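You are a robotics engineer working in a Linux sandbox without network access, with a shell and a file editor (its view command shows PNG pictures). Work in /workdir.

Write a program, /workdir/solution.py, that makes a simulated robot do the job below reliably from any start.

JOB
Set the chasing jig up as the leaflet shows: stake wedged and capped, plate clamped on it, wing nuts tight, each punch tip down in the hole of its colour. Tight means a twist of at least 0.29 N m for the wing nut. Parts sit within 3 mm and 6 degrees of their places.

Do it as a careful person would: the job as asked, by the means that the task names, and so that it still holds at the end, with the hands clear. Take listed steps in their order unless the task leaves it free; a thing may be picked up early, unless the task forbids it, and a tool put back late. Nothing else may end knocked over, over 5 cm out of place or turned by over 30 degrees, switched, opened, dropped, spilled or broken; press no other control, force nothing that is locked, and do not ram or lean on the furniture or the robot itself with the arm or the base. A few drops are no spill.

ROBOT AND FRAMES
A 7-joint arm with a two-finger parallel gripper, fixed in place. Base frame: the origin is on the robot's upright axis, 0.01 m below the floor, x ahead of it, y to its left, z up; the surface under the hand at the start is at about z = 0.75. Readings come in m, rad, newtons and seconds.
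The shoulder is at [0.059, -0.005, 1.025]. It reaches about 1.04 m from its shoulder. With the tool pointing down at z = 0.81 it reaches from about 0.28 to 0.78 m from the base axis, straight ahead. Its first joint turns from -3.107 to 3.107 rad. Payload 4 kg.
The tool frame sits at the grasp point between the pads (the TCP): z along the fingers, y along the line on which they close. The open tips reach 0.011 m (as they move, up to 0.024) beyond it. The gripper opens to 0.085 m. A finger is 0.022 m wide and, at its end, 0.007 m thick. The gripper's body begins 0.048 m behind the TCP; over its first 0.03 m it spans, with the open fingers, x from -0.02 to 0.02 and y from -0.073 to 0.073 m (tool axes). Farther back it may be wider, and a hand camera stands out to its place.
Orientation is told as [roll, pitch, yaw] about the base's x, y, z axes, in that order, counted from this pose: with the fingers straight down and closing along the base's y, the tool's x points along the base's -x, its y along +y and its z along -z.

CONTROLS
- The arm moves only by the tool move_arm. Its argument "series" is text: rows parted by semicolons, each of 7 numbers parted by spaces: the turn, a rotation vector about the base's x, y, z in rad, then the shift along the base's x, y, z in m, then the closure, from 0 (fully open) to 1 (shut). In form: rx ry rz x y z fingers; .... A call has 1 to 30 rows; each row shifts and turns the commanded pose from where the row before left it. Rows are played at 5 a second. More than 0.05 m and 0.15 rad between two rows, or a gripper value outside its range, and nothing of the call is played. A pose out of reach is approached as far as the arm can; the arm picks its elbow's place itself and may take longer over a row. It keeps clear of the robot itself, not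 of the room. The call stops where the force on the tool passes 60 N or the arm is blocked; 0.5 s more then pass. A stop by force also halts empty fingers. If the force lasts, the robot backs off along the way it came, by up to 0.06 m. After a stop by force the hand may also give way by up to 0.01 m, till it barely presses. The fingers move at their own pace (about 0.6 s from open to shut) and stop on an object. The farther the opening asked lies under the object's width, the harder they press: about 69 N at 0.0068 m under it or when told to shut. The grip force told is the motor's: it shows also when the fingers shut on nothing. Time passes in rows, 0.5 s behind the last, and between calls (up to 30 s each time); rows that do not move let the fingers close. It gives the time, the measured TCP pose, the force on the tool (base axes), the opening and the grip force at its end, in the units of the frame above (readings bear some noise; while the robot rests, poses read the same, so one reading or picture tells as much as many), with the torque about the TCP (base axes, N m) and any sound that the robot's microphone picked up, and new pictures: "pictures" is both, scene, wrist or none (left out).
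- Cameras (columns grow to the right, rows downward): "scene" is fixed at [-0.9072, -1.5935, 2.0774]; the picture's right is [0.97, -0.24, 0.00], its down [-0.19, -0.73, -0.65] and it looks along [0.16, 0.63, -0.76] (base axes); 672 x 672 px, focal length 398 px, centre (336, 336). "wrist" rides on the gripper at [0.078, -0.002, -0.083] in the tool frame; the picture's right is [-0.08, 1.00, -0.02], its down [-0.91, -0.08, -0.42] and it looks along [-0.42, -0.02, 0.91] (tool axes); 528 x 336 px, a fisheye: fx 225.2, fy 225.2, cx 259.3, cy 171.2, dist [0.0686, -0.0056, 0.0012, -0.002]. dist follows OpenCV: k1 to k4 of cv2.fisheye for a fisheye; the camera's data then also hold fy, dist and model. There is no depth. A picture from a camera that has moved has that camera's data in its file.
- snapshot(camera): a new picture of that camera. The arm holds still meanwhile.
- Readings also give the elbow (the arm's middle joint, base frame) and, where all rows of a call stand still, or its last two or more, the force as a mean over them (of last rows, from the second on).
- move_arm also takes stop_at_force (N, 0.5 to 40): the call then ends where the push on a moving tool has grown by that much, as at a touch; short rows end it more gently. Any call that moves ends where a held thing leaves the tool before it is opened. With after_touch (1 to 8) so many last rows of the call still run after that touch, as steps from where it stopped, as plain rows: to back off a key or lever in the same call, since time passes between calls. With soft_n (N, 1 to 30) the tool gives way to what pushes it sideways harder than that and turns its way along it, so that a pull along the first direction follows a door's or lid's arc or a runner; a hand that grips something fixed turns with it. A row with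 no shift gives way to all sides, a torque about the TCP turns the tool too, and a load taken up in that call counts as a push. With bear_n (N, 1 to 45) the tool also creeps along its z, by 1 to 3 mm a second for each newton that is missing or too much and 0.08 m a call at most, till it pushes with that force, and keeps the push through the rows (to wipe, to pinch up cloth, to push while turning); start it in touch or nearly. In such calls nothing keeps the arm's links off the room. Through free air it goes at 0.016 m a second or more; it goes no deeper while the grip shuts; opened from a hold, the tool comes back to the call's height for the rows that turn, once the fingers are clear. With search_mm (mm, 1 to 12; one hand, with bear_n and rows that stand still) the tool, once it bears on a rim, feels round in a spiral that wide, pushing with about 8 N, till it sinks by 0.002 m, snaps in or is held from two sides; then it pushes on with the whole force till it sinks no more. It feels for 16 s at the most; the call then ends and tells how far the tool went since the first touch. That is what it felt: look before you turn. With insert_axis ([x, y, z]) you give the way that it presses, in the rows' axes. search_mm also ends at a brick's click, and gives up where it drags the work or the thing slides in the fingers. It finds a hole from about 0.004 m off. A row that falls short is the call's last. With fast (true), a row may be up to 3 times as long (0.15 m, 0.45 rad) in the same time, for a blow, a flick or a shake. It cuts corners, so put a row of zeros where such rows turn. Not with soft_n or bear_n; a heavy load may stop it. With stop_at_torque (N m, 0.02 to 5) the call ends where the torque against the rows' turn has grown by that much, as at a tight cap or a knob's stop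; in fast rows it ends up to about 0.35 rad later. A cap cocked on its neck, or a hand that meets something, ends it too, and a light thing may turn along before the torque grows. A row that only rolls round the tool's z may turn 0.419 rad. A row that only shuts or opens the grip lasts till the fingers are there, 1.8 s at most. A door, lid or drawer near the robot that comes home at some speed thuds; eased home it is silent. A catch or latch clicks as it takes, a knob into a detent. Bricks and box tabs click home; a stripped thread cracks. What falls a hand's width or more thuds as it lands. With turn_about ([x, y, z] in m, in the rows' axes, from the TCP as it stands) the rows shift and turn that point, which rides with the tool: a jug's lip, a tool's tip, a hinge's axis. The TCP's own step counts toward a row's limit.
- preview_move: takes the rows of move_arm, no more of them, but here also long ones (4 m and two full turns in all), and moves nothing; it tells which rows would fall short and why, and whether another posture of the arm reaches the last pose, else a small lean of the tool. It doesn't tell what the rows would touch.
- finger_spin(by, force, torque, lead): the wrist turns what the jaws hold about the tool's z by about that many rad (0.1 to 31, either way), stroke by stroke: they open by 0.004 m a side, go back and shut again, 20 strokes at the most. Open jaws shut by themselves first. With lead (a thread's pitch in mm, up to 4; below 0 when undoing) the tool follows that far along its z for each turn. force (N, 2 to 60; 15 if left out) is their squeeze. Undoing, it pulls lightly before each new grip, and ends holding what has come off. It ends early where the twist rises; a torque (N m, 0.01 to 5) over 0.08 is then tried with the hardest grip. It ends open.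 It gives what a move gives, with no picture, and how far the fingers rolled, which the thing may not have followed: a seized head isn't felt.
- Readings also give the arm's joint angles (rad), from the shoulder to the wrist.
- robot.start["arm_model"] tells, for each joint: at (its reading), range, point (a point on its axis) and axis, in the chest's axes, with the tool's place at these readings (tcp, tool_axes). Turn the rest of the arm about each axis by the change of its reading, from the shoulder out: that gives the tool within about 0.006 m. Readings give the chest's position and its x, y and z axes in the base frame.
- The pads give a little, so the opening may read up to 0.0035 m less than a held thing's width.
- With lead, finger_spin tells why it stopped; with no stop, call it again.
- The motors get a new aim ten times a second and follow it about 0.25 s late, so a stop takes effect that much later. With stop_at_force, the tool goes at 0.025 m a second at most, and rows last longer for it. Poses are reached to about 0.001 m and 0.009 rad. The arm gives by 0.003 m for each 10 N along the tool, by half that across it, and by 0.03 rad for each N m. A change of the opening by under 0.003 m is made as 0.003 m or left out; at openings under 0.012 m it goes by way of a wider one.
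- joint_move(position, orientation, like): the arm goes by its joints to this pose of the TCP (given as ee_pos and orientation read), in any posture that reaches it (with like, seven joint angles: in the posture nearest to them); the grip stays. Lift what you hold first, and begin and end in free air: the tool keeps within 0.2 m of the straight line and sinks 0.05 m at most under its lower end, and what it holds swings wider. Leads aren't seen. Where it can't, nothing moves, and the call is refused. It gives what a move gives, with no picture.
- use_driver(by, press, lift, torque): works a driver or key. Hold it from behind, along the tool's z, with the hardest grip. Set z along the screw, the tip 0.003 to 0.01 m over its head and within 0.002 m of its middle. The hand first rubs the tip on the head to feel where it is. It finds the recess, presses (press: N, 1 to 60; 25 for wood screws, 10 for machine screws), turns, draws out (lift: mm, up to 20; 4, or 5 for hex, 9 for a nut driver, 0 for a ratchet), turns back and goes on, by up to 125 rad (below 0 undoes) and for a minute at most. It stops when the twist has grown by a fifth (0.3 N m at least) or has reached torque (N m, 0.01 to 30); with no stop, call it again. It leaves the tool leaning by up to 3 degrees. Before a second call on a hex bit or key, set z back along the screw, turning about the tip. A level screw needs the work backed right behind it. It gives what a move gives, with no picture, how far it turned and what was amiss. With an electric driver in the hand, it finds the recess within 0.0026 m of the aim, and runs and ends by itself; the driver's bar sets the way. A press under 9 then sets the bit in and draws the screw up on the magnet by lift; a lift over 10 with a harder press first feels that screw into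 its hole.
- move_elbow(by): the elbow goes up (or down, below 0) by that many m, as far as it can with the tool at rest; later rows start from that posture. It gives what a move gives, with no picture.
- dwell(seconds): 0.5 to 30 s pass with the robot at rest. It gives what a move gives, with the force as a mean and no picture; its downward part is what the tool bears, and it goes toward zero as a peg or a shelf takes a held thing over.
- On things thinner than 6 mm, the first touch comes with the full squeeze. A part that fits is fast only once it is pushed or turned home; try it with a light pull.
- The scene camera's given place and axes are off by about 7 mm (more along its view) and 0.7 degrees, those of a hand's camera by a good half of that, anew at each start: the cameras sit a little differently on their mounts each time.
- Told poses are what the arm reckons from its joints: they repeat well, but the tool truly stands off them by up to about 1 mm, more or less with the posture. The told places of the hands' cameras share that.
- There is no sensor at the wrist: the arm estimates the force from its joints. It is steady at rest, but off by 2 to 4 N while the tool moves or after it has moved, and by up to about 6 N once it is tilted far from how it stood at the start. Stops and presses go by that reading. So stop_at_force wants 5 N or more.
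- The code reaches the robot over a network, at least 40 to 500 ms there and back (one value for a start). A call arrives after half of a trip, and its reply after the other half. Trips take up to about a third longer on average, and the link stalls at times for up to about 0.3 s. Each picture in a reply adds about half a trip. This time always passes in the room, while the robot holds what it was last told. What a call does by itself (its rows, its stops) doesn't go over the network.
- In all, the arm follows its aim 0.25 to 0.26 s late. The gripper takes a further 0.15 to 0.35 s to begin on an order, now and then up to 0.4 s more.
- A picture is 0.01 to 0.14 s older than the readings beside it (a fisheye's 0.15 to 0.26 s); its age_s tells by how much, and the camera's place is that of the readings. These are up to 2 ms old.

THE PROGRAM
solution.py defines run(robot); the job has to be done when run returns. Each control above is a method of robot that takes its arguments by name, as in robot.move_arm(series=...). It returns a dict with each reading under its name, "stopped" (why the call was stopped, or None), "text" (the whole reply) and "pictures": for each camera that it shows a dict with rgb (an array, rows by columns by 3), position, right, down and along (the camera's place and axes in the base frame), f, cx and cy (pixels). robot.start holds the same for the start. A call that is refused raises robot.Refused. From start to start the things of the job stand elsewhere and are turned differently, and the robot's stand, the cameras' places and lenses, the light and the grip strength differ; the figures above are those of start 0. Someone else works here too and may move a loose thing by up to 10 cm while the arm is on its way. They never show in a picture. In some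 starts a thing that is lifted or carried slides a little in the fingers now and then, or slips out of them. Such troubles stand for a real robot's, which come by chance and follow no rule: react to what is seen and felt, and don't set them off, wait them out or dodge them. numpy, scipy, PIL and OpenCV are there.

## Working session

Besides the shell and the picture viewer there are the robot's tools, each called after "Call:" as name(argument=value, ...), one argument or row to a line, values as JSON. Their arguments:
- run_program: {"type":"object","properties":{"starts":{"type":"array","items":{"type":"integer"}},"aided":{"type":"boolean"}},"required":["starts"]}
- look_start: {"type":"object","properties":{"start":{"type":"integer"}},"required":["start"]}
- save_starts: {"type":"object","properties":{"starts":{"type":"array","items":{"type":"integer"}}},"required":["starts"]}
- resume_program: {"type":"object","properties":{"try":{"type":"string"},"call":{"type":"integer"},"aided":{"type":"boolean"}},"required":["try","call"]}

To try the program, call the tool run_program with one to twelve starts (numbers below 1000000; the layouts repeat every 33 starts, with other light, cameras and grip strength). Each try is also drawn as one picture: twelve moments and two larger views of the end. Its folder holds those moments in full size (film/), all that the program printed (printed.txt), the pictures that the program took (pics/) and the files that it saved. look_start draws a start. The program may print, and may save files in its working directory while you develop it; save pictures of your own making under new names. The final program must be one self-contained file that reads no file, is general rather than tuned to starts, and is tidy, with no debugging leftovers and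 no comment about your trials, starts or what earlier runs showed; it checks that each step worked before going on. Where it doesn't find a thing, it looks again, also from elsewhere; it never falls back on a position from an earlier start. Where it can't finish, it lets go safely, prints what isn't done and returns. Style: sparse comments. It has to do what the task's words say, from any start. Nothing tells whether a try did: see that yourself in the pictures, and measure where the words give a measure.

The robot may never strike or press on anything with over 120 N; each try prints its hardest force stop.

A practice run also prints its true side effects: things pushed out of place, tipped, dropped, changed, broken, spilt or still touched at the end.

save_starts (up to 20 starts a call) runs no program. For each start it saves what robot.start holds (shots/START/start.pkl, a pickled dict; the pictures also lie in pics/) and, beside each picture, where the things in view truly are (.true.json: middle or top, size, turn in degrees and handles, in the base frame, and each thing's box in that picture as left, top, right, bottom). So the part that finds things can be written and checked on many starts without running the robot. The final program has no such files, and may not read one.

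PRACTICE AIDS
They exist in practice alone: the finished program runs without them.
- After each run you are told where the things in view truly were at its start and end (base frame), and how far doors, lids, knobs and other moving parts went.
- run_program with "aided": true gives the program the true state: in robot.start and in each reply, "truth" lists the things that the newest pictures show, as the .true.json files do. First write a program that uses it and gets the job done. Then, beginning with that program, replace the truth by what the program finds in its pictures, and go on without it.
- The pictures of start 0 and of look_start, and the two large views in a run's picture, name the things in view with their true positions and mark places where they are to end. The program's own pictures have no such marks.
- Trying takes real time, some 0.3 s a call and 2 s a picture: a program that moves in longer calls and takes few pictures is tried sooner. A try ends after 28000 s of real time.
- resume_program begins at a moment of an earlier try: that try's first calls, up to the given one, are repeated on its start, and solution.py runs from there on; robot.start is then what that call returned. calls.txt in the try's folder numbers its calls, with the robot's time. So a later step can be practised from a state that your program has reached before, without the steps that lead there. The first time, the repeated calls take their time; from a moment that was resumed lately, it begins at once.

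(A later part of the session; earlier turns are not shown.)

```bash
cd /workdir && sed -n 1090,1490p solution.py
```

```text
        self.chart(views)


# ---------------------------------------------------------------- grasps and clearance

ALL_ROUND = np.arange(0, 360, 15) * DEG
ANY, ACROSS, ALONG = [heading(angle) for angle in ALL_ROUND], (EY, -EY), (EX, -EX)
PLATE_SLOPE = 20 * DEG

# A grip: its cost, the point between the pads, the closing lines, the width there, how far the tips should
# reach past the point and how far below it they may, and whether it suits the thing's place in the jig.
Grip = collections.namedtuple("Grip", "cost point lines width depth room final")
GRIPS = {
    STAKE: [Grip(0, (0, 0, 62), ANY, 48.3, 8, 8, True)],
    WEDGE: [Grip(cost, (x, 0, 8.5), ACROSS, 11.6, 6, 6.5, x < -20)
            for cost, x in ((0.1, -50), (0, -38), (0.1, -28), (0, -6), (0.5, 20), (0.7, 40))]
    + [Grip(0, (x, 0, height / 2), (EZ, -EZ), height, 6, 6, False) for x, height in ((45, 11), (25, 12.6))],
    CAP: [Grip(0, (0, 0, 10), ANY, 56.5, 6, 7, True)],
    DOG: [Grip(0, (1, 0, 6), ACROSS, 21.2, 4, 4, True), Grip(0.4, (14, 0, 6), ACROSS, 21.2, 4, 4, True),
          Grip(0.6, (-11, 0, 6), ACROSS, 21.2, 4, 4, True), Grip(0.6, (-1.4, 0, 6), ALONG, 49.2, 4, 4, False)],
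    NUT: [Grip(0, (0, 0, 14), ACROSS, 38.7, 6, 7, True), Grip(0.1, (0, 0, 16), ACROSS, 38.7, 6, 14.5, False)],
    PUNCH: [Grip(cost, (0, 0, z), ANY, 11.5, 10, 25, z > 80) for cost, z in ((0, 82), (0, 55), (0.3, 30))],
}

# A grasp: its cost, the tool's pose, the thing's pose in the tool once it is held, its width and the opening.
Grasp = collections.namedtuple("Grasp", "cost tool hold width opening")


class Held:
    """A thing in the fingers: its pose in the tool frame, the opening on it, where it was taken and how it looked."""

    def __init__(self, thing, hold, width, taken_at):
        self.thing, self.hold, self.width, self.taken_at = thing, hold, width, taken_at
        self.first_hold, self.origin, self.shape = hold, thing.T, thing.kind.shape

    def tool_for(self, T):
        return T @ inv(self.hold)


def tip_reach(gap):
    return finger_outlines(gap)[0][0][0][1] * MM


def pad_spot(R, depth, limits):
    """Where on the pads (x, and how far in from the tips) a point sits best if they may sink only so far under it."""
    x, inset = np.meshgrid(np.arange(-9, 9.1, 0.5) * MM, np.linspace(1.5 * MM, depth, 12))
    merit = np.minimum(inset, 11 * MM - np.abs(x)) + 0.3 * inset - 0.1 * np.abs(x)
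    for down, room in ((down @ R, room) for down, room in limits):
        merit[11 * MM * abs(down[0]) - x * down[0] + inset * down[2] > room + 1e-5] = -1
    best = np.unravel_index(merit.argmax(), merit.shape)
    return (x[best], inset[best]) if merit[best] > 0 else None


def makeshift_grips(thing):
    """Grips across any level line on which the pads would meet the thing about face to face."""
    middle = thing.kind.middle / thing.kind.mm
    points = thing.kind.shape.points / thing.kind.mm - middle
    for angle, offset in itertools.product(ALL_ROUND[:12], (0, -7, 7)):
        x, y, _ = axes = rot(EZ * angle).T @ thing.T[:3, :3]
        u, v, w = axes @ points[abs(points @ x - offset) < 10].T
        near, far = v < v.min() + 0.5, v > v.max() - 0.5
        skew = max(u[near].min() - u[far].max(), u[far].min() - u[near].max(), 0) / np.ptp(v)
        if skew < 0.25 and np.ptp(v) < 60:
            point = middle + [offset, (v.min() + v.max()) / 2, min(w[near].mean(), w[far].mean())] @ axes
            yield Grip(1.5 + 5 * skew + abs(offset) / 14, point, (y, -y), np.ptp(v), 5, 99, False)


def side_grasps(thing, final):
    """Grasps with the closing line level, and for a mere move also ones that lean sideways."""
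    kind, mm, floor = thing.kind, thing.kind.mm, thing.floor
    pitches = np.arange(-70, 71, 10) * DEG
    if final and kind is not PUNCH:
        pitches = [] if thing.T[2, 2] < 0.999 else [0] if kind is NUT else pitches
    grips = [(grip, pitches) for grip in GRIPS[kind] if grip.final or not final]
    if not final:
        grips += [(grip, [0]) for grip in makeshift_grips(thing)]
    for grip, pitches in grips:
        lines = np.array(grip.lines) @ thing.T[:3, :3].T
        if grip.lines is ANY and abs(thing.T[2, 2]) < 0.995:
            lines = np.outer((1, -1), unit(np.cross(EZ, thing.T[:3, 2])))
        for line, pitch in itertools.product(lines, pitches):
            y, sink = unit(line * [1, 1, 0]), max(0.0, abs(line[2]) * grip.width * mm / 2 - 1.5 * MM)
            point, width = apply(thing.T, np.array(grip.point) * mm) - EZ * sink, grip.width * mm * (line @ y)
            clearance = np.clip(point[2] - floor - 3 * MM, 0.4 * MM, 1.6 * MM)
            R = rot(y * pitch) @ np.c_[np.cross(EZ, y), y, -EZ]
            limits = [(-EZ, point[2] - floor - clearance), (-thing.T[:3, 2], grip.room * mm)]
            spot = abs(line[2]) < 0.4 and pad_spot(R, grip.depth * mm, limits)
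            if not spot:
                continue
            tool = pose(point - R @ [spot[0], 0, tip_reach(width) - spot[1]], R)
            cost = grip.cost + 1.5 * abs(pitch) + max(0, 3.5 - spot[1] / MM) / 2 + 50 * sink
            hold = inv(tool) @ thing.T
            # The stake is heavy at full stretch, and the camera should see the wedge's tip.
            cost += 40 * overreach(tool) * (kind is STAKE) + 1.2 * (kind is WEDGE and hold[0, 0] < 0)
            for extra, slack in ((0, 0.016), (0.7, 0.008)):
                yield Grasp(cost + extra, tool, hold, width, width + slack)
            for roll in np.array([-16, -12, -7, 7, 12, 16] if kind in (WEDGE, DOG, PUNCH) and not final else []) * DEG:
                if (width + 0.011) * abs(roll) < spot[1] + MM:
                    leaning = shifted(turned(tool, R[:, 0] * roll, point), EZ * (width / 2 + 0.009) * abs(roll))
                    yield Grasp(cost + 1.5 + 4 * abs(roll), leaning, hold, width, width + 0.008)


def rim_grasps(plate):
    """Pinches of the plate's sloping wall, with one finger under it and just above the table."""
    for angle, side, roll in itertools.product(ALL_ROUND, (-1, 1), np.array([54, 48, 40, 32]) * DEG):
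        tip = apply(plate.T, (EZ * 13.5 - heading(angle) * 67) * PLATE.mm)
        axes = [plate.T[:3, :3] @ hand(angle - side * np.pi / 2, 0, side * a) for a in (roll, np.pi / 2 - PLATE_SLOPE)]
        tool, level = (pose(tip - R[:, 2] * tip_reach(0), R) for R in axes)
        opening = 2 * ((13.5 * PLATE.mm - 1.5 * MM) / np.sin(roll) - 7.5 * MM)
        yield Grasp(5 * abs(50 * DEG - roll), tool, inv(level) @ plate.T, 0.004, opening)


def head_grasps(stake):
    """For a stake that lies in a tight place: grasps that lean round its axis, and pinches of its head's faces."""
    axis, width = stake.T[:3, 2], 22.8 * STAKE.mm
    for grasp, roll in itertools.product(side_grasps(stake, False), np.array([-24, -12, 12, 24]) * DEG):
        if grasp.width > 45 * STAKE.mm:
            tool = shifted(turned(grasp.tool, axis * roll, stake.middle), EZ * 0.008 * abs(roll))
            yield grasp._replace(cost=grasp.cost + 4 * abs(roll), tool=tool, hold=inv(tool) @ stake.T)
    for y, pitch in itertools.product((axis, -axis), np.arange(-45, 46, 15) * DEG):
        z = rot(axis * pitch) @ unit(axis * axis[2] - EZ)
        tip = apply(stake.T, EZ * 61.8 * STAKE.mm) - z * 15.5 * STAKE.mm
        tool = pose(tip - z * tip_reach(width), np.c_[np.cross(y, z), y, z])
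        yield Grasp(2 + abs(pitch), tool, inv(tool) @ stake.T, width, width + 0.016)


def grasps(thing, final):
    def clears_palm(grasp):
        x, _, z = apply(grasp.hold, thing.kind.hull).T
        return not ((z < -0.042) & (abs(x) < 0.025) | (z < -0.06) & (abs(x) < 0.045)).any()

    yield from rim_grasps(thing) if thing.kind is PLATE else filter(clears_palm, side_grasps(thing, final))
    if thing.kind is STAKE and abs(thing.T[2, 2]) < 0.4 and not final:
        yield from head_grasps(thing)


@functools.lru_cache(None)
def finger_points(gap_mm):
    points = []
    for outline, half in finger_outlines(gap_mm * MM):
        for a, b in zip(np.array(outline), np.roll(outline, 1, axis=0)):
            points += [(x, side * y, z) for y, z in np.linspace(a, b, int(norm(b - a) / 9) + 1, endpoint=False)
                       for side in (-1, 1) for x in np.linspace(-half, half, int(half / 4) + 2)]
    return np.array(points) * MM


def body_points(eye):
    """Points on the gripper's body and its plug, the wrist, the camera and its bracket, in the tool frame."""
    rings = [lifted(circle(36 if z > -110 else 48, n=14), z) for z in range(-66, -340, -18)]
    rings += itertools.product([-54], (-16, 0, 16), (-83, -105, -127))
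    x, y, z = eye / MM
    rings += [lifted(circle(radius, x - inward, y, 10), z + dz)
              for radius, inward, dz in ((8, 0, 8), (21, 0, 2), (24, -2, -12), (24, 0, -28), (24, 15, -45))]
    return np.vstack(rings) * MM


class Terrain:
    """Heights that the hand has to stay above, widened by a small, a middling and a large margin."""

    def __init__(self, bench, things, body):
        heights = np.maximum(bench.clutter, bench.relief(things))
        self.bench, self.body, self.costs = bench, body, {}
        self.maps = [cv2.dilate(heights, disc(radius)) for radius in (1, 4, 11)]

    def depth(self, points, margin):
        return (self.bench.at(self.maps[margin], points) - points[:, 2]).max()

    def cost(self, T, gap):
        """How awkward and how tight a tool pose is; infinite where it can't be taken."""
        key = (T.round(4) + 0.0).tobytes(), gap
        if key not in self.costs:
            fingers, body = apply(T, finger_points(round(gap / MM))), apply(T, self.body)
            if self.depth(fingers, 0) > -0.001 or self.depth(body, 1) > -0.003:
                self.costs[key] = np.inf
            else:
                self.costs[key] = (strain(T) + 0.8 * (self.depth(fingers, 1) > 0)
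                                   + 0.2 * (self.depth(fingers, 2) > 0) + 0.5 * (self.depth(body, 2) > -0.015))
        return self.costs[key]

    def sweep(self, stops, gap, *load):
        """How deep the hand and its load reach into the heights, step by step along some postures."""
        points = np.vstack([finger_points(round(gap / MM)), self.body, *load])
        for a, b in zip(stops, stops[1:]):
            for q in np.linspace(a, b, int(norm((b - a) * [0.8, 0.7, 0.4, 0.5, 0.3, 0.3, 0.15]) / 0.02) + 2):
                yield self.depth(apply(tool_at(q), points), 1)

    def cheapest(self, options, limit=np.inf, toll=None):
        """Of options (cost, [(tool pose, gap, weight), ...], result), the total cost and the result of the best."""
        best = None
        for cost, stations, result in sorted(options, key=lambda option: option[0]):
            for T, gap, weight in stations:
                if cost < limit:
                    cost += weight * self.cost(T, gap)
            if toll and cost < limit:
                cost += toll(*result)
            if cost < limit:
                limit, best = cost, result
        return limit, best


# ---------------------------------------------------------------- getting about and looking

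SURVEY = [(-0.1, 0.15), (0, 0.38), (0.22, 0.36), (0.2, 0.1), (0.2, -0.15), (0.24, -0.38), (0, -0.42), (-0.1, -0.2)]
CALIBRATION = [(50, 0), (90, 25), (130, 0), (180, -22), (230, 0), (270, 25), (310, 0)]
TUCKED = (0.1, 0, 1.45, 0, 1.5)
# Slanting views: how many, the height to aim at, the thing's long axis, and how much it matters to look across that.
SLANTS = {STAKE: (2, 18, EZ, 0), WEDGE: (1, 9, EX, 2), CAP: (0, 8, EX, 0), PLATE: (0, 18, EX, 0),
          DOG: (0, 5, EX, 0), NUT: (1, 10, EY, 2), PUNCH: (0, 77, EZ, 0)}


def lookalikes(thing):
    """The poses that look much like a thing's own from above."""
    kind, axis = thing.kind, SLANTS[thing.kind][2]
    line = thing.T[:3, :3] @ axis
    if abs(line[2]) > 0.9:
        plumb = rot(np.cross(line, EZ) * np.sign(line[2])) @ thing.T[:3, :3]
        return [resting(kind, rot(EZ * turn) @ plumb, thing.spot) for turn in ALL_ROUND]
    return [flat(thing.spot, bearing(line) - bearing(rest[:3, :3] @ axis) + turn) @ rest
            for rest, _ in kind.rests for turn in ((0, np.pi) if kind is WEDGE else (0,))]


class Scout:
    """Moves the hand over the bench and keeps the knowledge of it up to date."""

    def __init__(self, robot):
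        self.arm, self.bench, self.held, self.shunned, self.leniency = Arm(robot), None, None, [], 0.0
        self.camera = inv(self.arm.tool) @ self.arm.view().camera()

    def eye_pose(self, R, point, distance):
        """The tool pose with these axes from which the camera sees a point clear of the fingers, and the ray."""
        ray = R @ self.camera[:3, :3] @ rot(EX * 12 * DEG)[:, 2]
        return pose(point - distance * ray - R @ self.camera[:3, 3], R), ray

    def look_from_high(self, R, point, distance):
        T = self.eye_pose(R, point, distance)[0]
        if np.isfinite(strain(T)):
            self.arm.swing(posture(T), T)
        return self.arm.look()

    def find_jig(self):
        """Finds the jig, and from views all round it the size of things and the camera's true place."""
        arm, view = self.arm, self.arm.view()
        JIG.resize(1)
        top = (norm(chroma(view.rgb) - view.table_colour()) < 0.1) & (view.clear > 0)
        spots = view.on_level(np.argwhere(top)[:, ::-1], 0.745)
        ahead = bearing(np.unique(np.round(spots[norm(spots[:, :2]) < 0.85] / 0.03), axis=0).sum(axis=0))
        for swing, yaw in itertools.product((0, 0.35, -0.35, 0.7, -0.7), (180, 130)):
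            toward = ahead + swing
            view = self.look_from_high(hand(toward + yaw * DEG, -10 * DEG), heading(toward) * 0.48 + EZ * 0.78, 0.36)
            fits = [Fit(JIG.shape, [view], sized_pose, guess, [0.02, 0.02, 0.003, 0.1, 0.1], (8, 6, 4, 3))
                    for guess in jig_guesses(view, 0.745)]
            fit = max(fits, key=lambda fit: fit.quality, default=None)
            if fit and fit.quality > 0.65:
                break
        else:
            raise Trouble("the jig was not found")
        centre = apply(sized_pose(fit.x), [0, -0.03, 0.08])
        self.views = [view] + [self.look_from_high(hand(bearing(centre) + yaw * DEG, pitch * DEG), centre,
                                                   0.28 if pitch else 0.24) for yaw, pitch in CALIBRATION]
        fit = Fit(JIG.shape, self.views, sized_pose, np.r_[fit.x, np.zeros(6)],
                  [0.01, 0.01, 0.02, 0.05, 0.05] + [0.004] * 3 + [0.007] * 3, (10, 8, 6, 4, 3, 2, 2), calibrate=True)
        if fit.quality < 0.7:
            raise Trouble("the views of the jig do not agree")
        arm.optics.mount = fit.x[5:]
        arm.optics.green = np.median([view.table_colour() for view in self.views], axis=0)
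        self.camera = inv(view.tool) @ view.camera()
        for kind in KINDS:
            kind.resize(fit.x[4])
        self.bench = Bench(flat(fit.x[:3], fit.x[3]), self.views)

    def terrain(self, thing=None):
        return Terrain(self.bench, self.bench.others(thing), body_points(self.camera[:3, 3]))

    def dislike(self, T):
        """A cost for poses like those where something went wrong."""
        return sum(1.5 for bad in self.shunned if norm((T - bad)[:3, 3]) < 0.08 and np.trace(T[:3, :3].T @ bad[:3, :3]) > 2.8)

    def route(self, T, later, terrain):
        """The lowest way across for the hand and its load: a pose above the present one, postures, and a pose above T."""
        def too_near(stops):
            return (depth > -0.02 for depth in terrain.sweep(stops, arm.gap, *load))

        arm, load = self.arm, [apply(self.held.hold, self.held.thing.kind.hull)] if self.held else []
        heights = np.arange(min(arm.aim[2, 3], T[2, 3], self.bench.z + 0.36), self.bench.z + 0.45, 0.02)
        for inward, height in itertools.product((0, 0.4, 1), heights):
            A, B = above(arm.aim, height), above(T, height)
            a, b = posture_like(A, arm.joints), posture(B, T, *later)
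            tucked = [q + inward * (np.r_[q[0], TUCKED, q[6]] - q) for q in (a, b)]
            stops = [a, *(tucked if inward else level_way(a, b) if self.held else ()), b]
            if not any(too_near(stops)):
                break
        # A hand that already stands too near something may leave by the highest way.
        return A, None if any(itertools.dropwhile(bool, too_near(stops))) else stops[1:], B

    def travel(self, T, *later):
        """Up, across and down to T, in a posture that suits the later poses too."""
        arm = self.arm
        A, stops, B = self.route(T, later, self.terrain(self.held and self.held.thing))
        across = stops and arm.line(A) and all(map(arm.swing, stops[:-1])) and arm.swing(stops[-1], B)
        if not (across and (B is T or arm.line(T, 0.022))):
            self.shunned.append(T)
            raise Trouble("the way was not free")

    def look_at(self, point, distances, ray_cost, thing=None):
        """Takes a picture of a point from the handiest place."""
        terrain, sight, options = self.terrain(), self.terrain(thing), []
        for yaw, pitch, (rank, distance) in itertools.product(ALL_ROUND, np.arange(-50, 51, 10) * DEG, enumerate(distances)):
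            T, ray = self.eye_pose(hand(yaw, pitch), point, distance)
            line = point - np.outer(np.arange(0.02, 0.16, 0.008), ray)
            blocked = 3 * (sight.depth(line, 0) > 0) + (sight.depth(line, 1) > 0) + 0.4 * (sight.depth(line, 2) > 0)
            turn = abs(wrist_turn(T) - self.arm.joints[6])
            cost = ray_cost(ray) + 0.5 * rank + 0.15 * turn + self.dislike(T) + (blocked if thing else 0)
            options.append((cost, [(shifted(T, -0.015 * EZ), self.arm.gap, 0.5), (T, self.arm.gap, 1)], T))
        _, T = terrain.cheapest(options)
        if T is None:
            raise Trouble("there is no place to look from")
        self.travel(T)
        return self.arm.look()

    def look_down(self, point, distances=(0.2, 0.25, 0.3), thing=None):
        return self.look_at(point, distances, lambda ray: 8 * (1 + ray[2]), thing)

    def look_aslant(self, thing, views=()):
        def cost(ray):
            seen_before = any(unit(ray[:2]) @ unit(other[:2]) > 0.85 and other[2] > -0.85 for other in earlier)
            return 8 * (ray[2] + 0.6) ** 2 + 4 * seen_before + across * (ray @ thing.T[:3, :3] @ axis) ** 2

        _, height, axis, across = SLANTS[thing.kind]
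        earlier = [unit(thing.middle - view.eye) for view in views]
        return self.look_at(apply(thing.T, EZ * height * thing.kind.mm), (0.17, 0.21, 0.26), cost, thing)

    def look_round(self, thing, views, count):
        """Makes some views of a thing up to a number with slanting ones."""
        while len(views) < count:
            views.append(self.look_aslant(thing, views))
        return views

    def survey(self):
        """Looks over the whole table and lists the loose things."""
        bench, views = self.bench, []
        self.arm.jaws(OPEN)
        for x, y in SURVEY:
            with contextlib.suppress(Trouble):
                views.append(self.look_down(apply(bench.jig, [x, y, 0]), (0.33, 0.29, 0.4, 0.46)))
                bench.chart(self.views + views)
        self.shunned += [view.tool for view in views]
        self.views = views
        bench.take_stock(views, 0.52 - self.leniency)
        for thing in bench.loose:
            if thing.kind is PUNCH and not band_colour(thing, views, unhidden(bench.others(thing))).any():
                with contextlib.suppress(Trouble):
                    views = views + [self.look_aslant(thing)]
                    bench.match_punches(views)

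    def look_close(self, thing):
        """Finds a thing from close above its place, after a trouble also from the sides; gives the views."""
        bench, least = self.bench, 0.72 - 1.5 * self.leniency
        for _ in range(3):
            views = [self.look_down(thing.middle, (0.24, 0.28) if thing.kind is PLATE else (0.18, 0.22, 0.27), thing)]
            found = bench.sightings(thing, views, thing.middle, 0.04, least)
            if self.leniency and (found or bench.may_lean(thing, bench.others(thing))):
                found = bench.sightings(thing, self.look_round(thing, views, 3), thing.middle, 0.04, least - 0.08)
            if not found:
                raise Gone(thing)
            off, thing.T = norm(found[0].middle - thing.middle), found[0].T
            if off < 0.015:
                break
        bench.chart(views[:1], afresh=False)
        return views

    def inspect(self, thing):
        """Finds a loose thing's exact pose; what the view from above leaves open, slanting ones tell."""
        kind, keep = thing.kind, unhidden(self.bench.others(thing))
        if kind is PUNCH and upright(thing.T):
            return self.inspect_punch(thing, keep)
        on_end = kind is WEDGE and thing.T[2, 0] > 0.97
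        views = self.look_round(thing, [], 3) if on_end else self.look_close(thing)
        if SLANTS[kind][0]:
            self.look_round(thing, views, 1 + SLANTS[kind][0])
            thing.T = refined(kind, [thing.T] + lookalikes(thing), views, keep)[1].T

    def inspect_punch(self, punch, keep):
        views = [self.look_aslant(punch)]
        score, seen = slotted(punch.T, views, keep)
        if score > 0.55 and (score < 0.8 or seen.T[2, 2] < 0.999):
            score, seen = slotted(punch.T, self.look_round(punch, views, 3), keep)
        punch.T = seen.T
        if score < 0.55 or self.bench.likeness(punch, views)[punch.hole] < ALIKE:
            self.survey()
            raise Trouble("the punch is not where it was")

    def find_again(self, thing):
        """Looks for a thing round the place where it last was, and then over the whole table."""
        last, centre, views, tried = thing.T, np.r_[thing.middle[:2], self.bench.z], [], []
        fallen = thing.T = resting(thing.kind, last[:3, :3], centre)
        self.arm.jaws(OPEN)
        for x, y in [(0, 0), *circle(0.045, n=3)]:
            with contextlib.suppress(Trouble):
                views.append(self.look_down(centre + [x, y, 0], (0.27, 0.32, 0.38)))
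            for seen in self.bench.sightings(thing, views, centre, 0.16, 0.62 - self.leniency)[:4]:
                if all(norm(seen.middle - spot) > 0.02 for spot in tried):
```

```bash
cd /workdir && sed -n 1490,1760p solution.py
```

```text
                if all(norm(seen.middle - spot) > 0.02 for spot in tried):
                    thing.T = seen.T
                    tried.append(seen.middle)
                    with contextlib.suppress(Trouble):
                        return self.look_close(thing)
                    thing.T = fallen
        thing.T = last
        self.survey()


# ---------------------------------------------------------------- taking and putting

# Tilts from which a thing that is let go on the table settles on its foot, with their costs.
TILTS = {NUT: [(15 * DEG, 0.8), (24 * DEG, 2)], DOG: [(45 * DEG, 1)]}
SLID = 0.28


def lean(T):
    return np.arccos(np.clip(-T[2, 2], -1, 1))


def way_in(T, height):
    """The poses by which the hand comes down to T; fingers that lie one above the other end along themselves."""
    back = shifted(T, -T[:3, 2] * (0.025 if abs(T[2, 1]) > 0.1 else 0))
    return [raised(back, back[2, 3] + height), back, T]


def spun(T, turns):
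    return [T @ flat(ORIGIN, turn) for turn in turns]


class Handler(Scout):
    """Takes loose things, and puts them down or into their places."""

    def room_round(self, thing, level):
        """For each cell, how far it is from the table's edge and from anything else that stands above a level."""
        bench = self.bench
        free = np.maximum(bench.clutter, bench.relief(bench.others(thing))) <= level + 2 * MM
        return ndimage.distance_transform_edt(free & (bench.table > 0)) * CELL

    def free_places(self, thing):
        """Costs, turns and spots of a few clear places on the table, in easy reach and not far from a thing."""
        bench, kind, room = self.bench, thing.kind, self.room_round(thing, self.bench.z)
        spare = room - kind.radius * (0.4 if kind is WEDGE else 1)
        cost = (120 * np.maximum(0.13 - spare, 0) ** 2 + 2 * norm(bench.grid - thing.middle) + 99 * (spare < 0.015)
                + 16 * np.maximum(abs(norm(bench.grid[..., :2]) - 0.56) - 0.08, 0))
        for (i, j), yaw in itertools.product(peaks(-cost, 41, -50)[:5], ALL_ROUND[::2]):
            if bench.at(room, apply(resting(kind, rot(EZ * yaw), bench.grid[i, j]), kind.hull)).min() > 0.014:
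                yield cost[i, j], rot(EZ * yaw), bench.grid[i, j]

    def best_move(self, terrain, grasps, targets, way, limit, toll=None):
        """The cost, and the grasp and target, of the easiest move; `targets(grasp)` gives costs and poses."""
        def taking(grasp):
            stations = [(T, grasp.opening, weight) for T, weight in zip(way_in(grasp.tool, 0.05)[::-1], (1, 0.1, 0.3))]
            return terrain.cheapest([(grasp.cost + self.dislike(grasp.tool), stations, None)], limit + 1)[0]

        def putting(grasp, cost, target):
            T = target @ inv(grasp.hold)
            cost += lean(T) + 8 * max(0, lean(T) - 55 * DEG) + self.dislike(T) + 0.25 * abs(wrist_turn(T) - wrist_turn(grasp.tool))
            return cost, [(T, grasp.width + 0.01, 1), (shifted(T, -0.06 * way), grasp.width, 0.3)], (grasp, target)

        best = None
        for grasp in sorted(grasps, key=lambda grasp: grasp.cost):
            cost = taking(grasp) if grasp.cost < limit else limit
            if cost < limit:
                limit, move = terrain.cheapest([putting(grasp, cost + extra, T) for extra, T in targets(grasp)], limit, toll)
                best = move or best
        return limit, best

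    def plan(self, thing, goals, way):
        """A grasp and where to take the thing: to one of its goals, or first to where it can be taken better."""
        def to_goal(T, limit=np.inf):
            return self.best_move(terrain, grasps(Thing(kind, T), True), lambda _: [(0, goal) for goal in goals], way, limit)

        def righted(grasp):
            axis = unit(np.cross(grasp.hold[2, :3], -EZ))
            return [(cost + extra + then, resting(kind, R @ rot(axis * tilt), spot))
                    for tilt, extra in [(0, 0)] + TILTS.get(kind, []) for (cost, R, spot), then in zip(places, onward)]

        def crosswise(axes, top, drop=0.0):
            """Poses in which the end that is to come up next points across the line of reach."""
            return [(cost + 3 * abs(heading(bearing(spot)) @ R @ axes @ top), resting(kind, R @ axes, spot + EZ * drop))
                    for cost, R, spot in places]

        def stood(_):
            return crosswise(rot(-EY * np.pi / 2), EZ) if kind is WEDGE else []

        def laid(grasp):
            axis = unit(thing.T[:3, 2] - grasp.tool[:3, :3] @ [0.001, 0, 0.01])
            level = rot(unit(np.cross(axis, EZ)) * max(0, -np.arcsin(axis[2]))) @ thing.T[:3, :3]
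            return crosswise(level, EX if kind is WEDGE else EZ, 0.009 * (kind is NUT and axis[2] < -0.9))

        def climb(grasp, target):
            a, b = posture(grasp.tool), posture(target @ inv(grasp.hold))
            return 12 * np.clip(max(terrain.sweep([a, *level_way(a, b), b], grasp.width)), 0, EASEL)

        terrain, kind = self.terrain(thing), thing.kind
        cost, move = to_goal(thing.T)
        if cost < 5 + 4 * thing.moves:
            return *move, True
        places, final = list(self.free_places(thing)), True
        onward = [to_goal(resting(kind, R, spot), 10)[0] for _, R, spot in places if kind is not PUNCH]
        detours = [(righted, 0.5)] + [(halfway, 6 + 4 * thing.moves) for halfway in (stood, laid) if not upright(thing.T)]
        for targets, price in detours:
            total, detour = self.best_move(terrain, grasps(thing, False), targets, -EZ, cost - price, climb)
            if detour:
                cost, move, final = total, detour, False
        return move and (*move, final)

    def drag(self, thing):
        """Draws a low thing out of a tight place under the tips of the shut fingers; a punch goes lengthwise."""
        arm, terrain, room = self.arm, self.terrain(thing), self.room_round(thing, thing.floor)
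        top, leans, options = thing.middle + EZ * (thing.middle[2] - thing.floor), np.array([0, -12, 12, -27, 27]) * DEG, []
        starts = [(pose(top - R @ [aside, 0, tip_reach(0)], R), aside) for aside in (0, -0.007, 0.007)
                  for R in itertools.starmap(hand, itertools.product(ALL_ROUND, leans, leans[:3]))]
        starts = [(T, 3 * lean(T) + 150 * abs(aside) + self.dislike(T)) for T, aside in starts if terrain.cost(T, 0) < np.inf]
        for way, length in itertools.product(ANY, (0.06, 0.11, 0.16)):
            widths = self.bench.at(room, np.linspace(top, top + way * length, 16))
            rolls = thing.kind is PUNCH and abs(way @ thing.T[:3, 2]) < 0.96
            if widths.min() > min(widths[0] - CELL, thing.kind.radius) and not rolls:
                cost = 40 * max(0, 0.1 - widths[-1]) + 10 * abs(norm((top + way * length)[:2]) - 0.56) + 8 * length
                options += [(cost + extra, [(shifted(T, way * length * t), 0, 0.5) for t in (0, 1, 0.5)], (T, way * length))
                            for T, extra in starts]
        _, move = terrain.cheapest(options)
        if not move or top[2] - thing.floor > 0.055:
            raise Trouble(f"the {thing.kind.name} can't be taken where it lies")
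        T, shift = move
        arm.jaws(0)
        self.travel(shifted(T, EZ * 0.02), T)
        self.shunned.append(T)
        left = arm.press(T, -EZ, 5, 0.008)
        if left < 0.008:
            arm.play([arm.aim] * 8 + between(arm.aim, shifted(arm.aim, shift), 0.004), bear_n=9, insert_axis=[0, 0, -1])
        arm.move(EZ * 0.03)
        self.find_again(thing)

    def take(self, thing, grasp):
        arm, kind, keep = self.arm, thing.kind, unhidden(self.bench.others(thing))
        arm.jaws(min(arm.gap, grasp.opening))
        self.travel(way_in(grasp.tool, 0.04)[0], grasp.tool)
        arm.jaws(grasp.opening)
        score, seen = refined(kind, [thing.T], [arm.look()], keep)
        # Most edges of a wedge still fit when it has been moved lengthwise.
        if score < (0.9 - 2 * self.leniency if kind is WEDGE else 0.4) or norm(seen.middle - thing.middle) > 0.005:
            self.shunned.append(grasp.tool)
            raise Trouble("the punch has moved") if kind is PUNCH else Gone(thing)
        shift = (seen.middle - thing.middle) * [0.6, 0.6, 0]
        thing.T, path = shifted(thing.T, shift), way_in(shifted(grasp.tool, shift), 0.04)
        if not (arm.play(path[1:], stop_at_force=9) and self.pinch(thing, grasp._replace(tool=path[-1]))):
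            self.shunned.append(grasp.tool)
            arm.play(way_in(arm.aim, 0.04)[1::-1])
            raise Trouble(f"the {kind.name} was not gripped")
        if kind not in (PLATE, PUNCH):
            held, view = self.held, arm.look()
            held.hold = held.first_hold = self.seen_hold(view, held.hold, (0.7, 0.4, 0.05, 0.1, 0.1, 1.5), (4, 3, 2))[1]
            held.shape = imprint(kind.shape, view.tool @ held.hold, view, keep)
        arm.move(EZ * (0.055 if kind is PUNCH else 0.015), 0.008)
        if overreach(arm.aim) and (arm.aim - arm.tool)[2, 3] > 0.004:
            # At full stretch the shoulder lifts a load only once it is drawn in.
            arm.move(EZ * 0.01 - heading(bearing(thing.middle)) * 0.07, 0.005, stop_at_force=12)
        self.check_grip()

    def pinch(self, thing, grasp):
        """Shuts the fingers on a thing, feeling for the table first where they must reach right down to it."""
        arm = self.arm
        arm.settle(grasp.tool)
        lowest = apply(grasp.tool, finger_points(round(grasp.width / MM)))[:, 2].min()
        if thing.kind is NUT and lowest < thing.floor + 1.5 * MM:
            arm.jaws(grasp.width + 0.008)
            arm.move(-EZ * 0.006, 0.001, stop_at_force=5)
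        hold = inv(arm.tool) @ grasp.tool @ grasp.hold
        arm.jaws(grasp.width - (0.005 if thing.kind is CAP else 0.012))
        if -0.0036 < arm.gap - grasp.width < (0.008 if thing.kind is PLATE else 0.0038):
            self.held = Held(thing, hold, min(arm.gap, grasp.width), arm.tool)
        else:
            arm.jaws(max(grasp.opening, arm.gap + 0.008))
        return self.held

    def check_grip(self):
        arm, held = self.arm, self.held
        if "left the tool" in (arm.reply["stopped"] or "") or arm.gap < max(held.width - 0.004, 0.0005):
            raise Trouble(f"the {held.thing.kind.name} slipped")

    def seen_hold(self, view, guess, spread, reaches):
        """Merit and result of fitting the held thing; the spread is in mm and degrees across, along the grip and up."""
        def place(x):
            return shifted(turned(view.tool @ guess, axes @ x[3:], pads), axes @ x[:3])

        pads = apply(view.tool, EZ * (tip_reach(view.gap) - 0.005))
        axes = rot(EZ * (bearing(view.tool[:3, 1]) - np.pi / 2))
        shape, keep = self.held.shape, unhidden(self.bench.others(self.held.thing))
        fit = Fit(shape, [view], place, np.zeros(6), np.multiply(spread, [MM] * 3 + [DEG] * 3), reaches, keep)
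        return fit.quality + agreement(shape, fit.T, [view], keep)[0], inv(view.tool) @ fit.T

    def reseat(self, view, proof=SLID):
        """Sees where the held thing has slid to, if that fits the view better than its first hold by so much."""
        self.check_grip()
        held, kind = self.held, self.held.thing.kind
        held.hold = held.first_hold
        still = self.seen_hold(view, held.hold, (0.5,) * 6, (3, 2))[0]
        sags, tilts = range(0, 19 if kind in (STAKE, PUNCH) else 10, 3), (0, -7, 7) if kind is PUNCH else (0,)
        sagged = [shifted(turned(held.hold, EY * tilt * DEG, EZ * 0.015), -view.tool[2, :3] * sag * MM)
                  for sag in sags for tilt in tilts]
        merit, hold = max((self.seen_hold(view, guess, (1, 0.3, 3, 0.3, 4, 0.3), (8, 6, 4, 3, 2)) for guess in sagged),
                          key=lambda pair: pair[0])
        if merit > still + proof:
            held.hold = hold
        held.thing.T = view.tool @ held.hold

    def carry(self, *targets):
        """Takes the held thing to the first of some poses."""
        self.travel(*map(self.held.tool_for, targets))

    def put_back(self):
        """Returns whatever is still in the fingers to where it was taken."""
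        arm, held = self.arm, self.held
        arm.play([arm.aim] * 3)
        if arm.gap < OPEN * (1 - arm.closure) + (0.0015 if arm.closure < 1 else 0.0005):
            held.thing.T, self.held = arm.tool @ held.hold, None
            raise Gone(held.thing)
        if held.thing.kind is PUNCH and upright(held.origin):
            self.insert(held.origin, -EZ, 45 * PUNCH.mm)
        else:
            self.travel(shifted(held.taken_at, EZ * 0.04), held.taken_at)
            arm.press(held.taken_at, -EZ, 6, 0)
        self.let_go()
        held.thing.T = held.origin

    def let_go(self):
        arm, thing = self.arm, self.held.thing
        thing.T, self.held = arm.tool @ self.held.hold, None
        arm.jaws(arm.gap + 0.011)
        hover, back, _ = way_in(arm.aim, 0.04)
        arm.line(back, 0.005)
        arm.line(hover, 0.015)

    def set_down(self, target):
        self.carry(shifted(target, EZ * 0.02), target)
        self.reseat(self.arm.look())
        self.arm.press(self.held.tool_for(target), -EZ, 6, 0.0005)
        self.held.thing.moves += 1
        self.let_go()

    def jig_shift(self, view, point):
        """By how much the jig near a point seems shifted from where the arm now stands."""
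        hidden = unhidden(self.bench.others(self.bench.placed[0]))
        fit = Fit(JIG.shape, [view], lambda x: shifted(self.bench.jig, x), np.zeros(3), np.array([0.5, 0.5, 0.1]) * MM, (4, 3, 2),
                  lambda points, eye: (norm(points - point) < 0.1) & hidden(points, eye))
        return fit.x

    def insert(self, goal, way, depth):
        """Feeds the held thing along a way to its goal; it enters its seat a depth before that."""
        arm, held = self.arm, self.held
        # A thing that has sagged in the fingers comes home early.
        slack = 0.003 if held.thing.kind is WEDGE else 0.45 * depth
        self.carry(shifted(goal, -way * (depth + max(slack, 0.015))), goal)
        for proof in (SLID, 0, np.inf):
            view = arm.look()
            self.reseat(view, proof)
            home = held.tool_for(shifted(goal, self.jig_shift(view, goal[:3, 3] - way * depth)))
            arm.line(shifted(home, -way * (depth + 0.004)), 0.01)
            arm.settle(shifted(home, -way * (depth + 0.003)))
            left = arm.press(home, way, 8, 0.002)
            self.check_grip()
            if left > min(slack, 0.003):
                arm.play([arm.aim] * 2, bear_n=10, search_mm=3, insert_axis=way.tolist())
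                left = arm.press(home, way, 10, 0.002)
                self.check_grip()
            if left < slack:
                return
            arm.move(-way * (depth - left + 0.01), 0.004)
```

```bash
cd /workdir && sed -n 1760,2013p solution.py
```

```text
            arm.move(-way * (depth - left + 0.01), 0.004)
        raise Trouble(f"the {held.thing.kind.name} did not go in")


# ---------------------------------------------------------------- the job

STAKE_SEAT, WEDGE_SEAT, CAP_SEAT, PLATE_SEAT, PUNCH_SEAT = 32, -19, 96, 112.5, BOARD_TOP
DOG_TOP, HUB = POST_TOP + 9.8, 14.8
# The twist to aim at and the least to accept, in N m; both allow for the error of the torque reading.
TWIST, TIGHT = 0.6, 0.45
TRIES = 10


class Job(Handler):
    def seat(self, x, y, z, frame=np.eye(4)):
        return self.bench.jig @ frame @ pose(np.array([x, y, z]) * JIG.mm)

    def nearest(self, things, kind, T):
        things = [thing for thing in things if thing.kind is kind]
        if not things:
            self.survey()
            raise Trouble(f"no {kind.name} was found")
        return min(things, key=lambda thing: norm(thing.middle - T[:3, 3]))

    def fetch(self, thing, goals, way=-EZ):
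        """Takes a thing in a grasp that suits one of the goals, and gives that goal."""
        for _ in range(4):
            self.inspect(thing)
            move = self.plan(thing, goals, way)
            if not move:
                self.drag(thing)
                continue
            grasp, target, final = move
            self.take(thing, grasp)
            if final:
                return target
            self.set_down(target)
        raise Trouble(f"the {thing.kind.name} could not be taken the right way")

    def confirm(self, thing, goal):
        """Checks that a thing sits in its place, with further looks if the first leaves doubt."""
        bench, view = self.bench, self.arm.look()
        for _ in range(3):
            score, seen = refined(thing.kind, [goal], [view], unhidden(bench.others(thing)))
            if score > 0.45 and norm((seen.T - goal)[:3, 3]) < 0.003:
                thing.T = goal
                return bench.file(thing, bench.placed)
            self.shunned.append(view.tool)
            view = self.look_at(apply(goal, thing.kind.middle), (0.19, 0.24), lambda ray: 8 * (ray[2] + 0.75) ** 2, thing)
        raise Trouble(f"the {thing.kind.name} is not in its place")

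    def fit_part(self, kind, goals, depth):
        self.fit_thing(self.nearest(self.bench.loose, kind, goals[0]), goals, depth)

    def fit_thing(self, thing, goals, depth):
        goal = self.fetch(thing, goals)
        self.insert(goal, -EZ, depth * JIG.mm)
        self.let_go()
        self.confirm(thing, goal)

    def push(self, thing, options, past, force):
        """Pushes a thing with the side of the shut fingers; an option is a cost, the point to end at, and the way."""
        arm, moves = self.arm, []
        for (cost, end, way), yaw, tilt in itertools.product(options, (0, np.pi), np.arange(-10, 41, 10) * DEG):
            R = rot(EZ * bearing(way)) @ rot(-EY * tilt) @ hand(yaw)
            T = pose(end - R @ [0.011 * np.sign(R[:, 0] @ way), 0, tip_reach(0)], R)
            cost += abs(tilt - (10 * DEG if thing.kind is WEDGE else 0)) * 3 + self.dislike(T)
            moves.append((cost, [(shifted(T, way * by), 0, 1) for by in (0.004, -0.026)], (T, way)))
        _, move = self.terrain(thing).cheapest(moves)
        if not move:
            raise Trouble(f"there is no room to push the {thing.kind.name}")
        T, way = move
        arm.jaws(0)
        self.travel(shifted(T, -way * 0.026), T)
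        arm.settle(shifted(T, -way * 0.025))
        left = arm.press(T, way, force, past, 0.002)
        arm.move(-way * 0.015)
        arm.move(EZ * 0.04)
        arm.jaws(0.06)
        return left

    def stake(self):
        self.fit_part(STAKE, spun(self.seat(0, 0, STAKE_SEAT), (0, np.pi)), BLOCK_TOP - STAKE_SEAT)

    def feed_wedge(self):
        goal, way = self.seat(-34, 0, SLOT_FLOOR + 1), self.bench.jig[:3, 0]
        wedge = self.nearest(self.bench.loose, WEDGE, goal)
        self.fetch(wedge, [goal], way)
        self.insert(goal, unit(way - 0.035 * EZ), 66 * JIG.mm)
        self.let_go()
        self.bench.file(wedge, self.bench.placed)

    def drive_wedge(self):
        goal = self.seat(WEDGE_SEAT, 0, SLOT_FLOOR)
        wedge = self.nearest(self.bench.placed, WEDGE, goal)
        if abs(self.push(wedge, [(0, apply(goal, np.array([-60.5, 0, 9]) * JIG.mm), goal[:3, 0])], 0.012, 9)) > 0.0045:
            raise Trouble("the wedge did not go home")
        self.confirm(wedge, goal)

    def cap(self):
        self.fit_part(CAP, spun(self.seat(0, 0, CAP_SEAT), ALL_ROUND), 9)

    def lay_plate(self):
        goals = spun(self.seat(0, 0, PLATE_SEAT), ALL_ROUND)
        plate = self.nearest(self.bench.loose, PLATE, goals[0])
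        goal = self.fetch(plate, goals)
        self.carry(shifted(goal, EZ * 0.05), goal)
        self.check_grip()
        left = self.arm.press(self.held.tool_for(goal), -EZ, 6, 0.0)
        if left > 0.012:
            raise Trouble("the plate did not come down on the cap")
        self.let_go()
        self.bench.file(plate, self.bench.placed)

    def centre_plate(self):
        bench, goal = self.bench, self.seat(0, 0, PLATE_SEAT)
        plate = self.nearest(bench.placed, PLATE, goal)
        for tolerance in np.array([1.2, 1.4, 1.6, 2, 2.4]) * MM:
            self.arm.jaws(OPEN)
            view = self.look_down(goal[:3, 3], (0.22, 0.26))
            score, seen = refined(PLATE, [shifted(goal, by) for by in (ORIGIN, *lifted(circle(0.006, n=6), 0))],
                                  [view], unhidden(bench.others(plate)))
            off, plate.T = (seen.T - goal)[:3, 3], seen.T
            if score < 0.5:
                break
            if norm(off) < tolerance:
                return
            nudges = [(20 * (1 + unit(off) @ way), goal[:3, 3] + (EZ * 11 - way * 79.2) * JIG.mm, way) for way in ANY]
            self.push(plate, nudges, 0, 8)
        raise Trouble("the plate is not centred")

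    def dog(self, post):
        self.fit_part(DOG, [self.seat(STUD, 0, POST_TOP, post)], STUD_TOP - POST_TOP)

    def nut_on_stud(self, nut, view, post):
        """Sees how a nut on its stud is turned, and gives its height above the dog."""
        seat, keep = self.seat(STUD, 0, DOG_TOP, post), unhidden(self.bench.others(nut))
        poses = [Fit(NUT.shape, [view], lambda x: seat @ flat(x[:3], x[3]), [0, 0, height, yaw],
                     [0.0002, 0.0002, 0.004, 0.2], (6, 4, 3, 2), keep).T
                 for height in (0, 0.004, 0.008) for yaw in ALL_ROUND[:12]]
        (support, _, colour), T = max(((agreement(NUT.shape, T, [view], keep), T) for T in poses), key=lambda pair: pair[0][0])
        score = support + 0.25 * min(colour[0] - colour[1], 1)
        if score < 0.48:
            raise Trouble("the wing nut is not seen on its stud")
        nut.T = T
        return (T - seat)[2, 3]

    def start_nut(self, post):
        goals = spun(self.seat(STUD, 0, STUD_TOP - 4, post), ALL_ROUND)
        nut = self.nearest(self.bench.loose, NUT, goals[0])
        self.fetch(nut, goals)
        self.insert(min(goals, key=lambda T: abs(posture(self.held.tool_for(T))[6] - 1.5)), -EZ, 4 * JIG.mm)
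        self.arm.twist(-np.pi, bear_n=4, stop_at_torque=0.5)
        self.let_go()
        self.nut_on_stud(nut, self.arm.look(), post)
        self.bench.file(nut, self.bench.placed)

    def tighten_nut(self, post):
        """Turns a nut by its hub in half turns; once it bites, the pads' edges drive the wings."""
        arm, wide = self.arm, 39 * NUT.mm + 0.012
        spot = self.seat(STUD, 0, DOG_TOP + 3, post)[:3, 3] + EZ * tip_reach(HUB * NUT.mm)
        nut = self.nearest(self.bench.placed, NUT, pose(spot))
        first = (yaw_of(nut.T) - bearing(spot)) % np.pi
        T = pose(spot, hand(bearing(spot) + np.pi / 2 + first))
        arm.jaws(wide)
        self.travel(shifted(T, EZ * 0.03), T)
        self.nut_on_stud(nut, arm.look(), post)
        idle = [arm.torque]
        if abs(nut.T[:3, 0] @ T[:3, 0]) > 0.2 or not arm.line(T, stop_at_force=9):
            raise Trouble("the fingers did not get round the wing nut")
        for stroke in [first] + [np.pi] * 20:
            arm.settle(pose(spot, hand(bearing(-arm.tool[:3, 0]))))
            idle.append(arm.torque)
            arm.jaws(0.004)
            free = arm.twist(-stroke, stop_at_torque=0.4)
            if not free or arm.torque > np.mean(idle) + 0.35:
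                break
            arm.jaws(wide)
            arm.twist(np.pi)
        twists = [0, 0]
        while min(twists[-2:]) < TWIST and len(twists) < 26:
            arm.twist(-3 * DEG)
            twists.append(arm.torque - np.mean(idle))
        borne = arm.torque
        arm.jaws(wide)
        borne -= arm.torque
        arm.move(EZ * 0.03)
        if self.nut_on_stud(nut, arm.look(), post) > 0.004 + self.leniency / 40 or borne < TIGHT:
            raise Trouble("the wing nut is not tight")
        print(f"Wing nut tightened with {borne:.2f} N m.")

    def punch(self, hole):
        goals = spun(self.seat(*HOLES[hole], PUNCH_SEAT), ALL_ROUND)
        punch = self.nearest([thing for thing in self.bench.loose if thing.hole == hole], PUNCH, goals[0])
        self.fit_thing(punch, goals, RACK_TOP - PUNCH_SEAT)

    def review(self):
        goal = self.seat(0, 0, PLATE_SEAT)
        self.arm.jaws(OPEN)
        self.look_down(goal[:3, 3], (0.26, 0.3, 0.22))
        self.confirm(self.nearest(self.bench.placed, PLATE, goal), goal)

    def steps(self):
        steps = [("find the jig", self.find_jig), ("find the parts", self.survey), ("set the stake", self.stake),
                 ("feed the wedge", self.feed_wedge), ("drive the wedge", self.drive_wedge), ("cap the stake", self.cap),
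                 ("lay the plate", self.lay_plate), ("centre the plate", self.centre_plate)]
        steps += [(f"set dog {i}", functools.partial(self.dog, post)) for i, post in enumerate(POSTS, 1)]
        for i, post in enumerate(POSTS, 1):
            steps += [(f"start wing nut {i}", functools.partial(self.start_nut, post)),
                      (f"tighten wing nut {i}", functools.partial(self.tighten_nut, post))]
        steps += [(f"rack punch {i + 1}", functools.partial(self.punch, i)) for i in range(len(HOLES))]
        return steps + [("check the clamped plate", self.review)]

    def attempt(self, step):
        """Does a step, and after a trouble puts things straight and does it again."""
        trouble, self.shunned = None, []
        for failures in range(TRIES):
            self.leniency = 0.02 * failures
            try:
                if self.held:
                    self.put_back()
                if isinstance(trouble, Gone):
                    self.find_again(trouble.thing)
                if self.bench and failures in (3, 6):
                    self.survey()
                return step()
            except Trouble as error:
                trouble = error
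        raise trouble

    def withdraw(self):
        """Sets down whatever is held, and lifts the hand clear."""
        arm = self.arm
        if self.held:
            with contextlib.suppress(Trouble):
                self.put_back()
        if self.held:
            arm.move(-EZ * (arm.tool[2, 3] - self.bench.z), stop_at_force=6)
            self.let_go()
        if self.bench:
            arm.line(above(arm.aim, self.bench.z + 0.28))


def run(robot):
    job = Job(robot)
    steps = job.steps()
    try:
        while steps:
            job.attempt(steps[0][1])
            del steps[0]
        print("The chasing jig is set up.")
    except Exception as trouble:
        print(f"Stopped because {trouble}. Not done: {', '.join(name for name, _ in steps)}.")
    job.withdraw()
```

```bash
cd /workdir && cp solution.py dev/final_080.py && cp -r src dev/src_v80 && grep -n "#D\|log(\|truth\|open(" solution.py | head
```

```text
369:    logs = np.log(np.asarray(rgb, np.float32) + 4)
375:    image = cv2.GaussianBlur(np.dstack([np.log(rgb[..., 1] + 4), 2 * chroma(rgb)]), (0, 0), 0.7)
470:        tint, light = norm(chroma(rgb) - self.optics.green), np.log(rgb[..., 1] + 4)
599:    light = np.log(cv2.GaussianBlur(sample(view.rgb, uv).max(axis=2), (0, 0), 1.2) + 10)
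```

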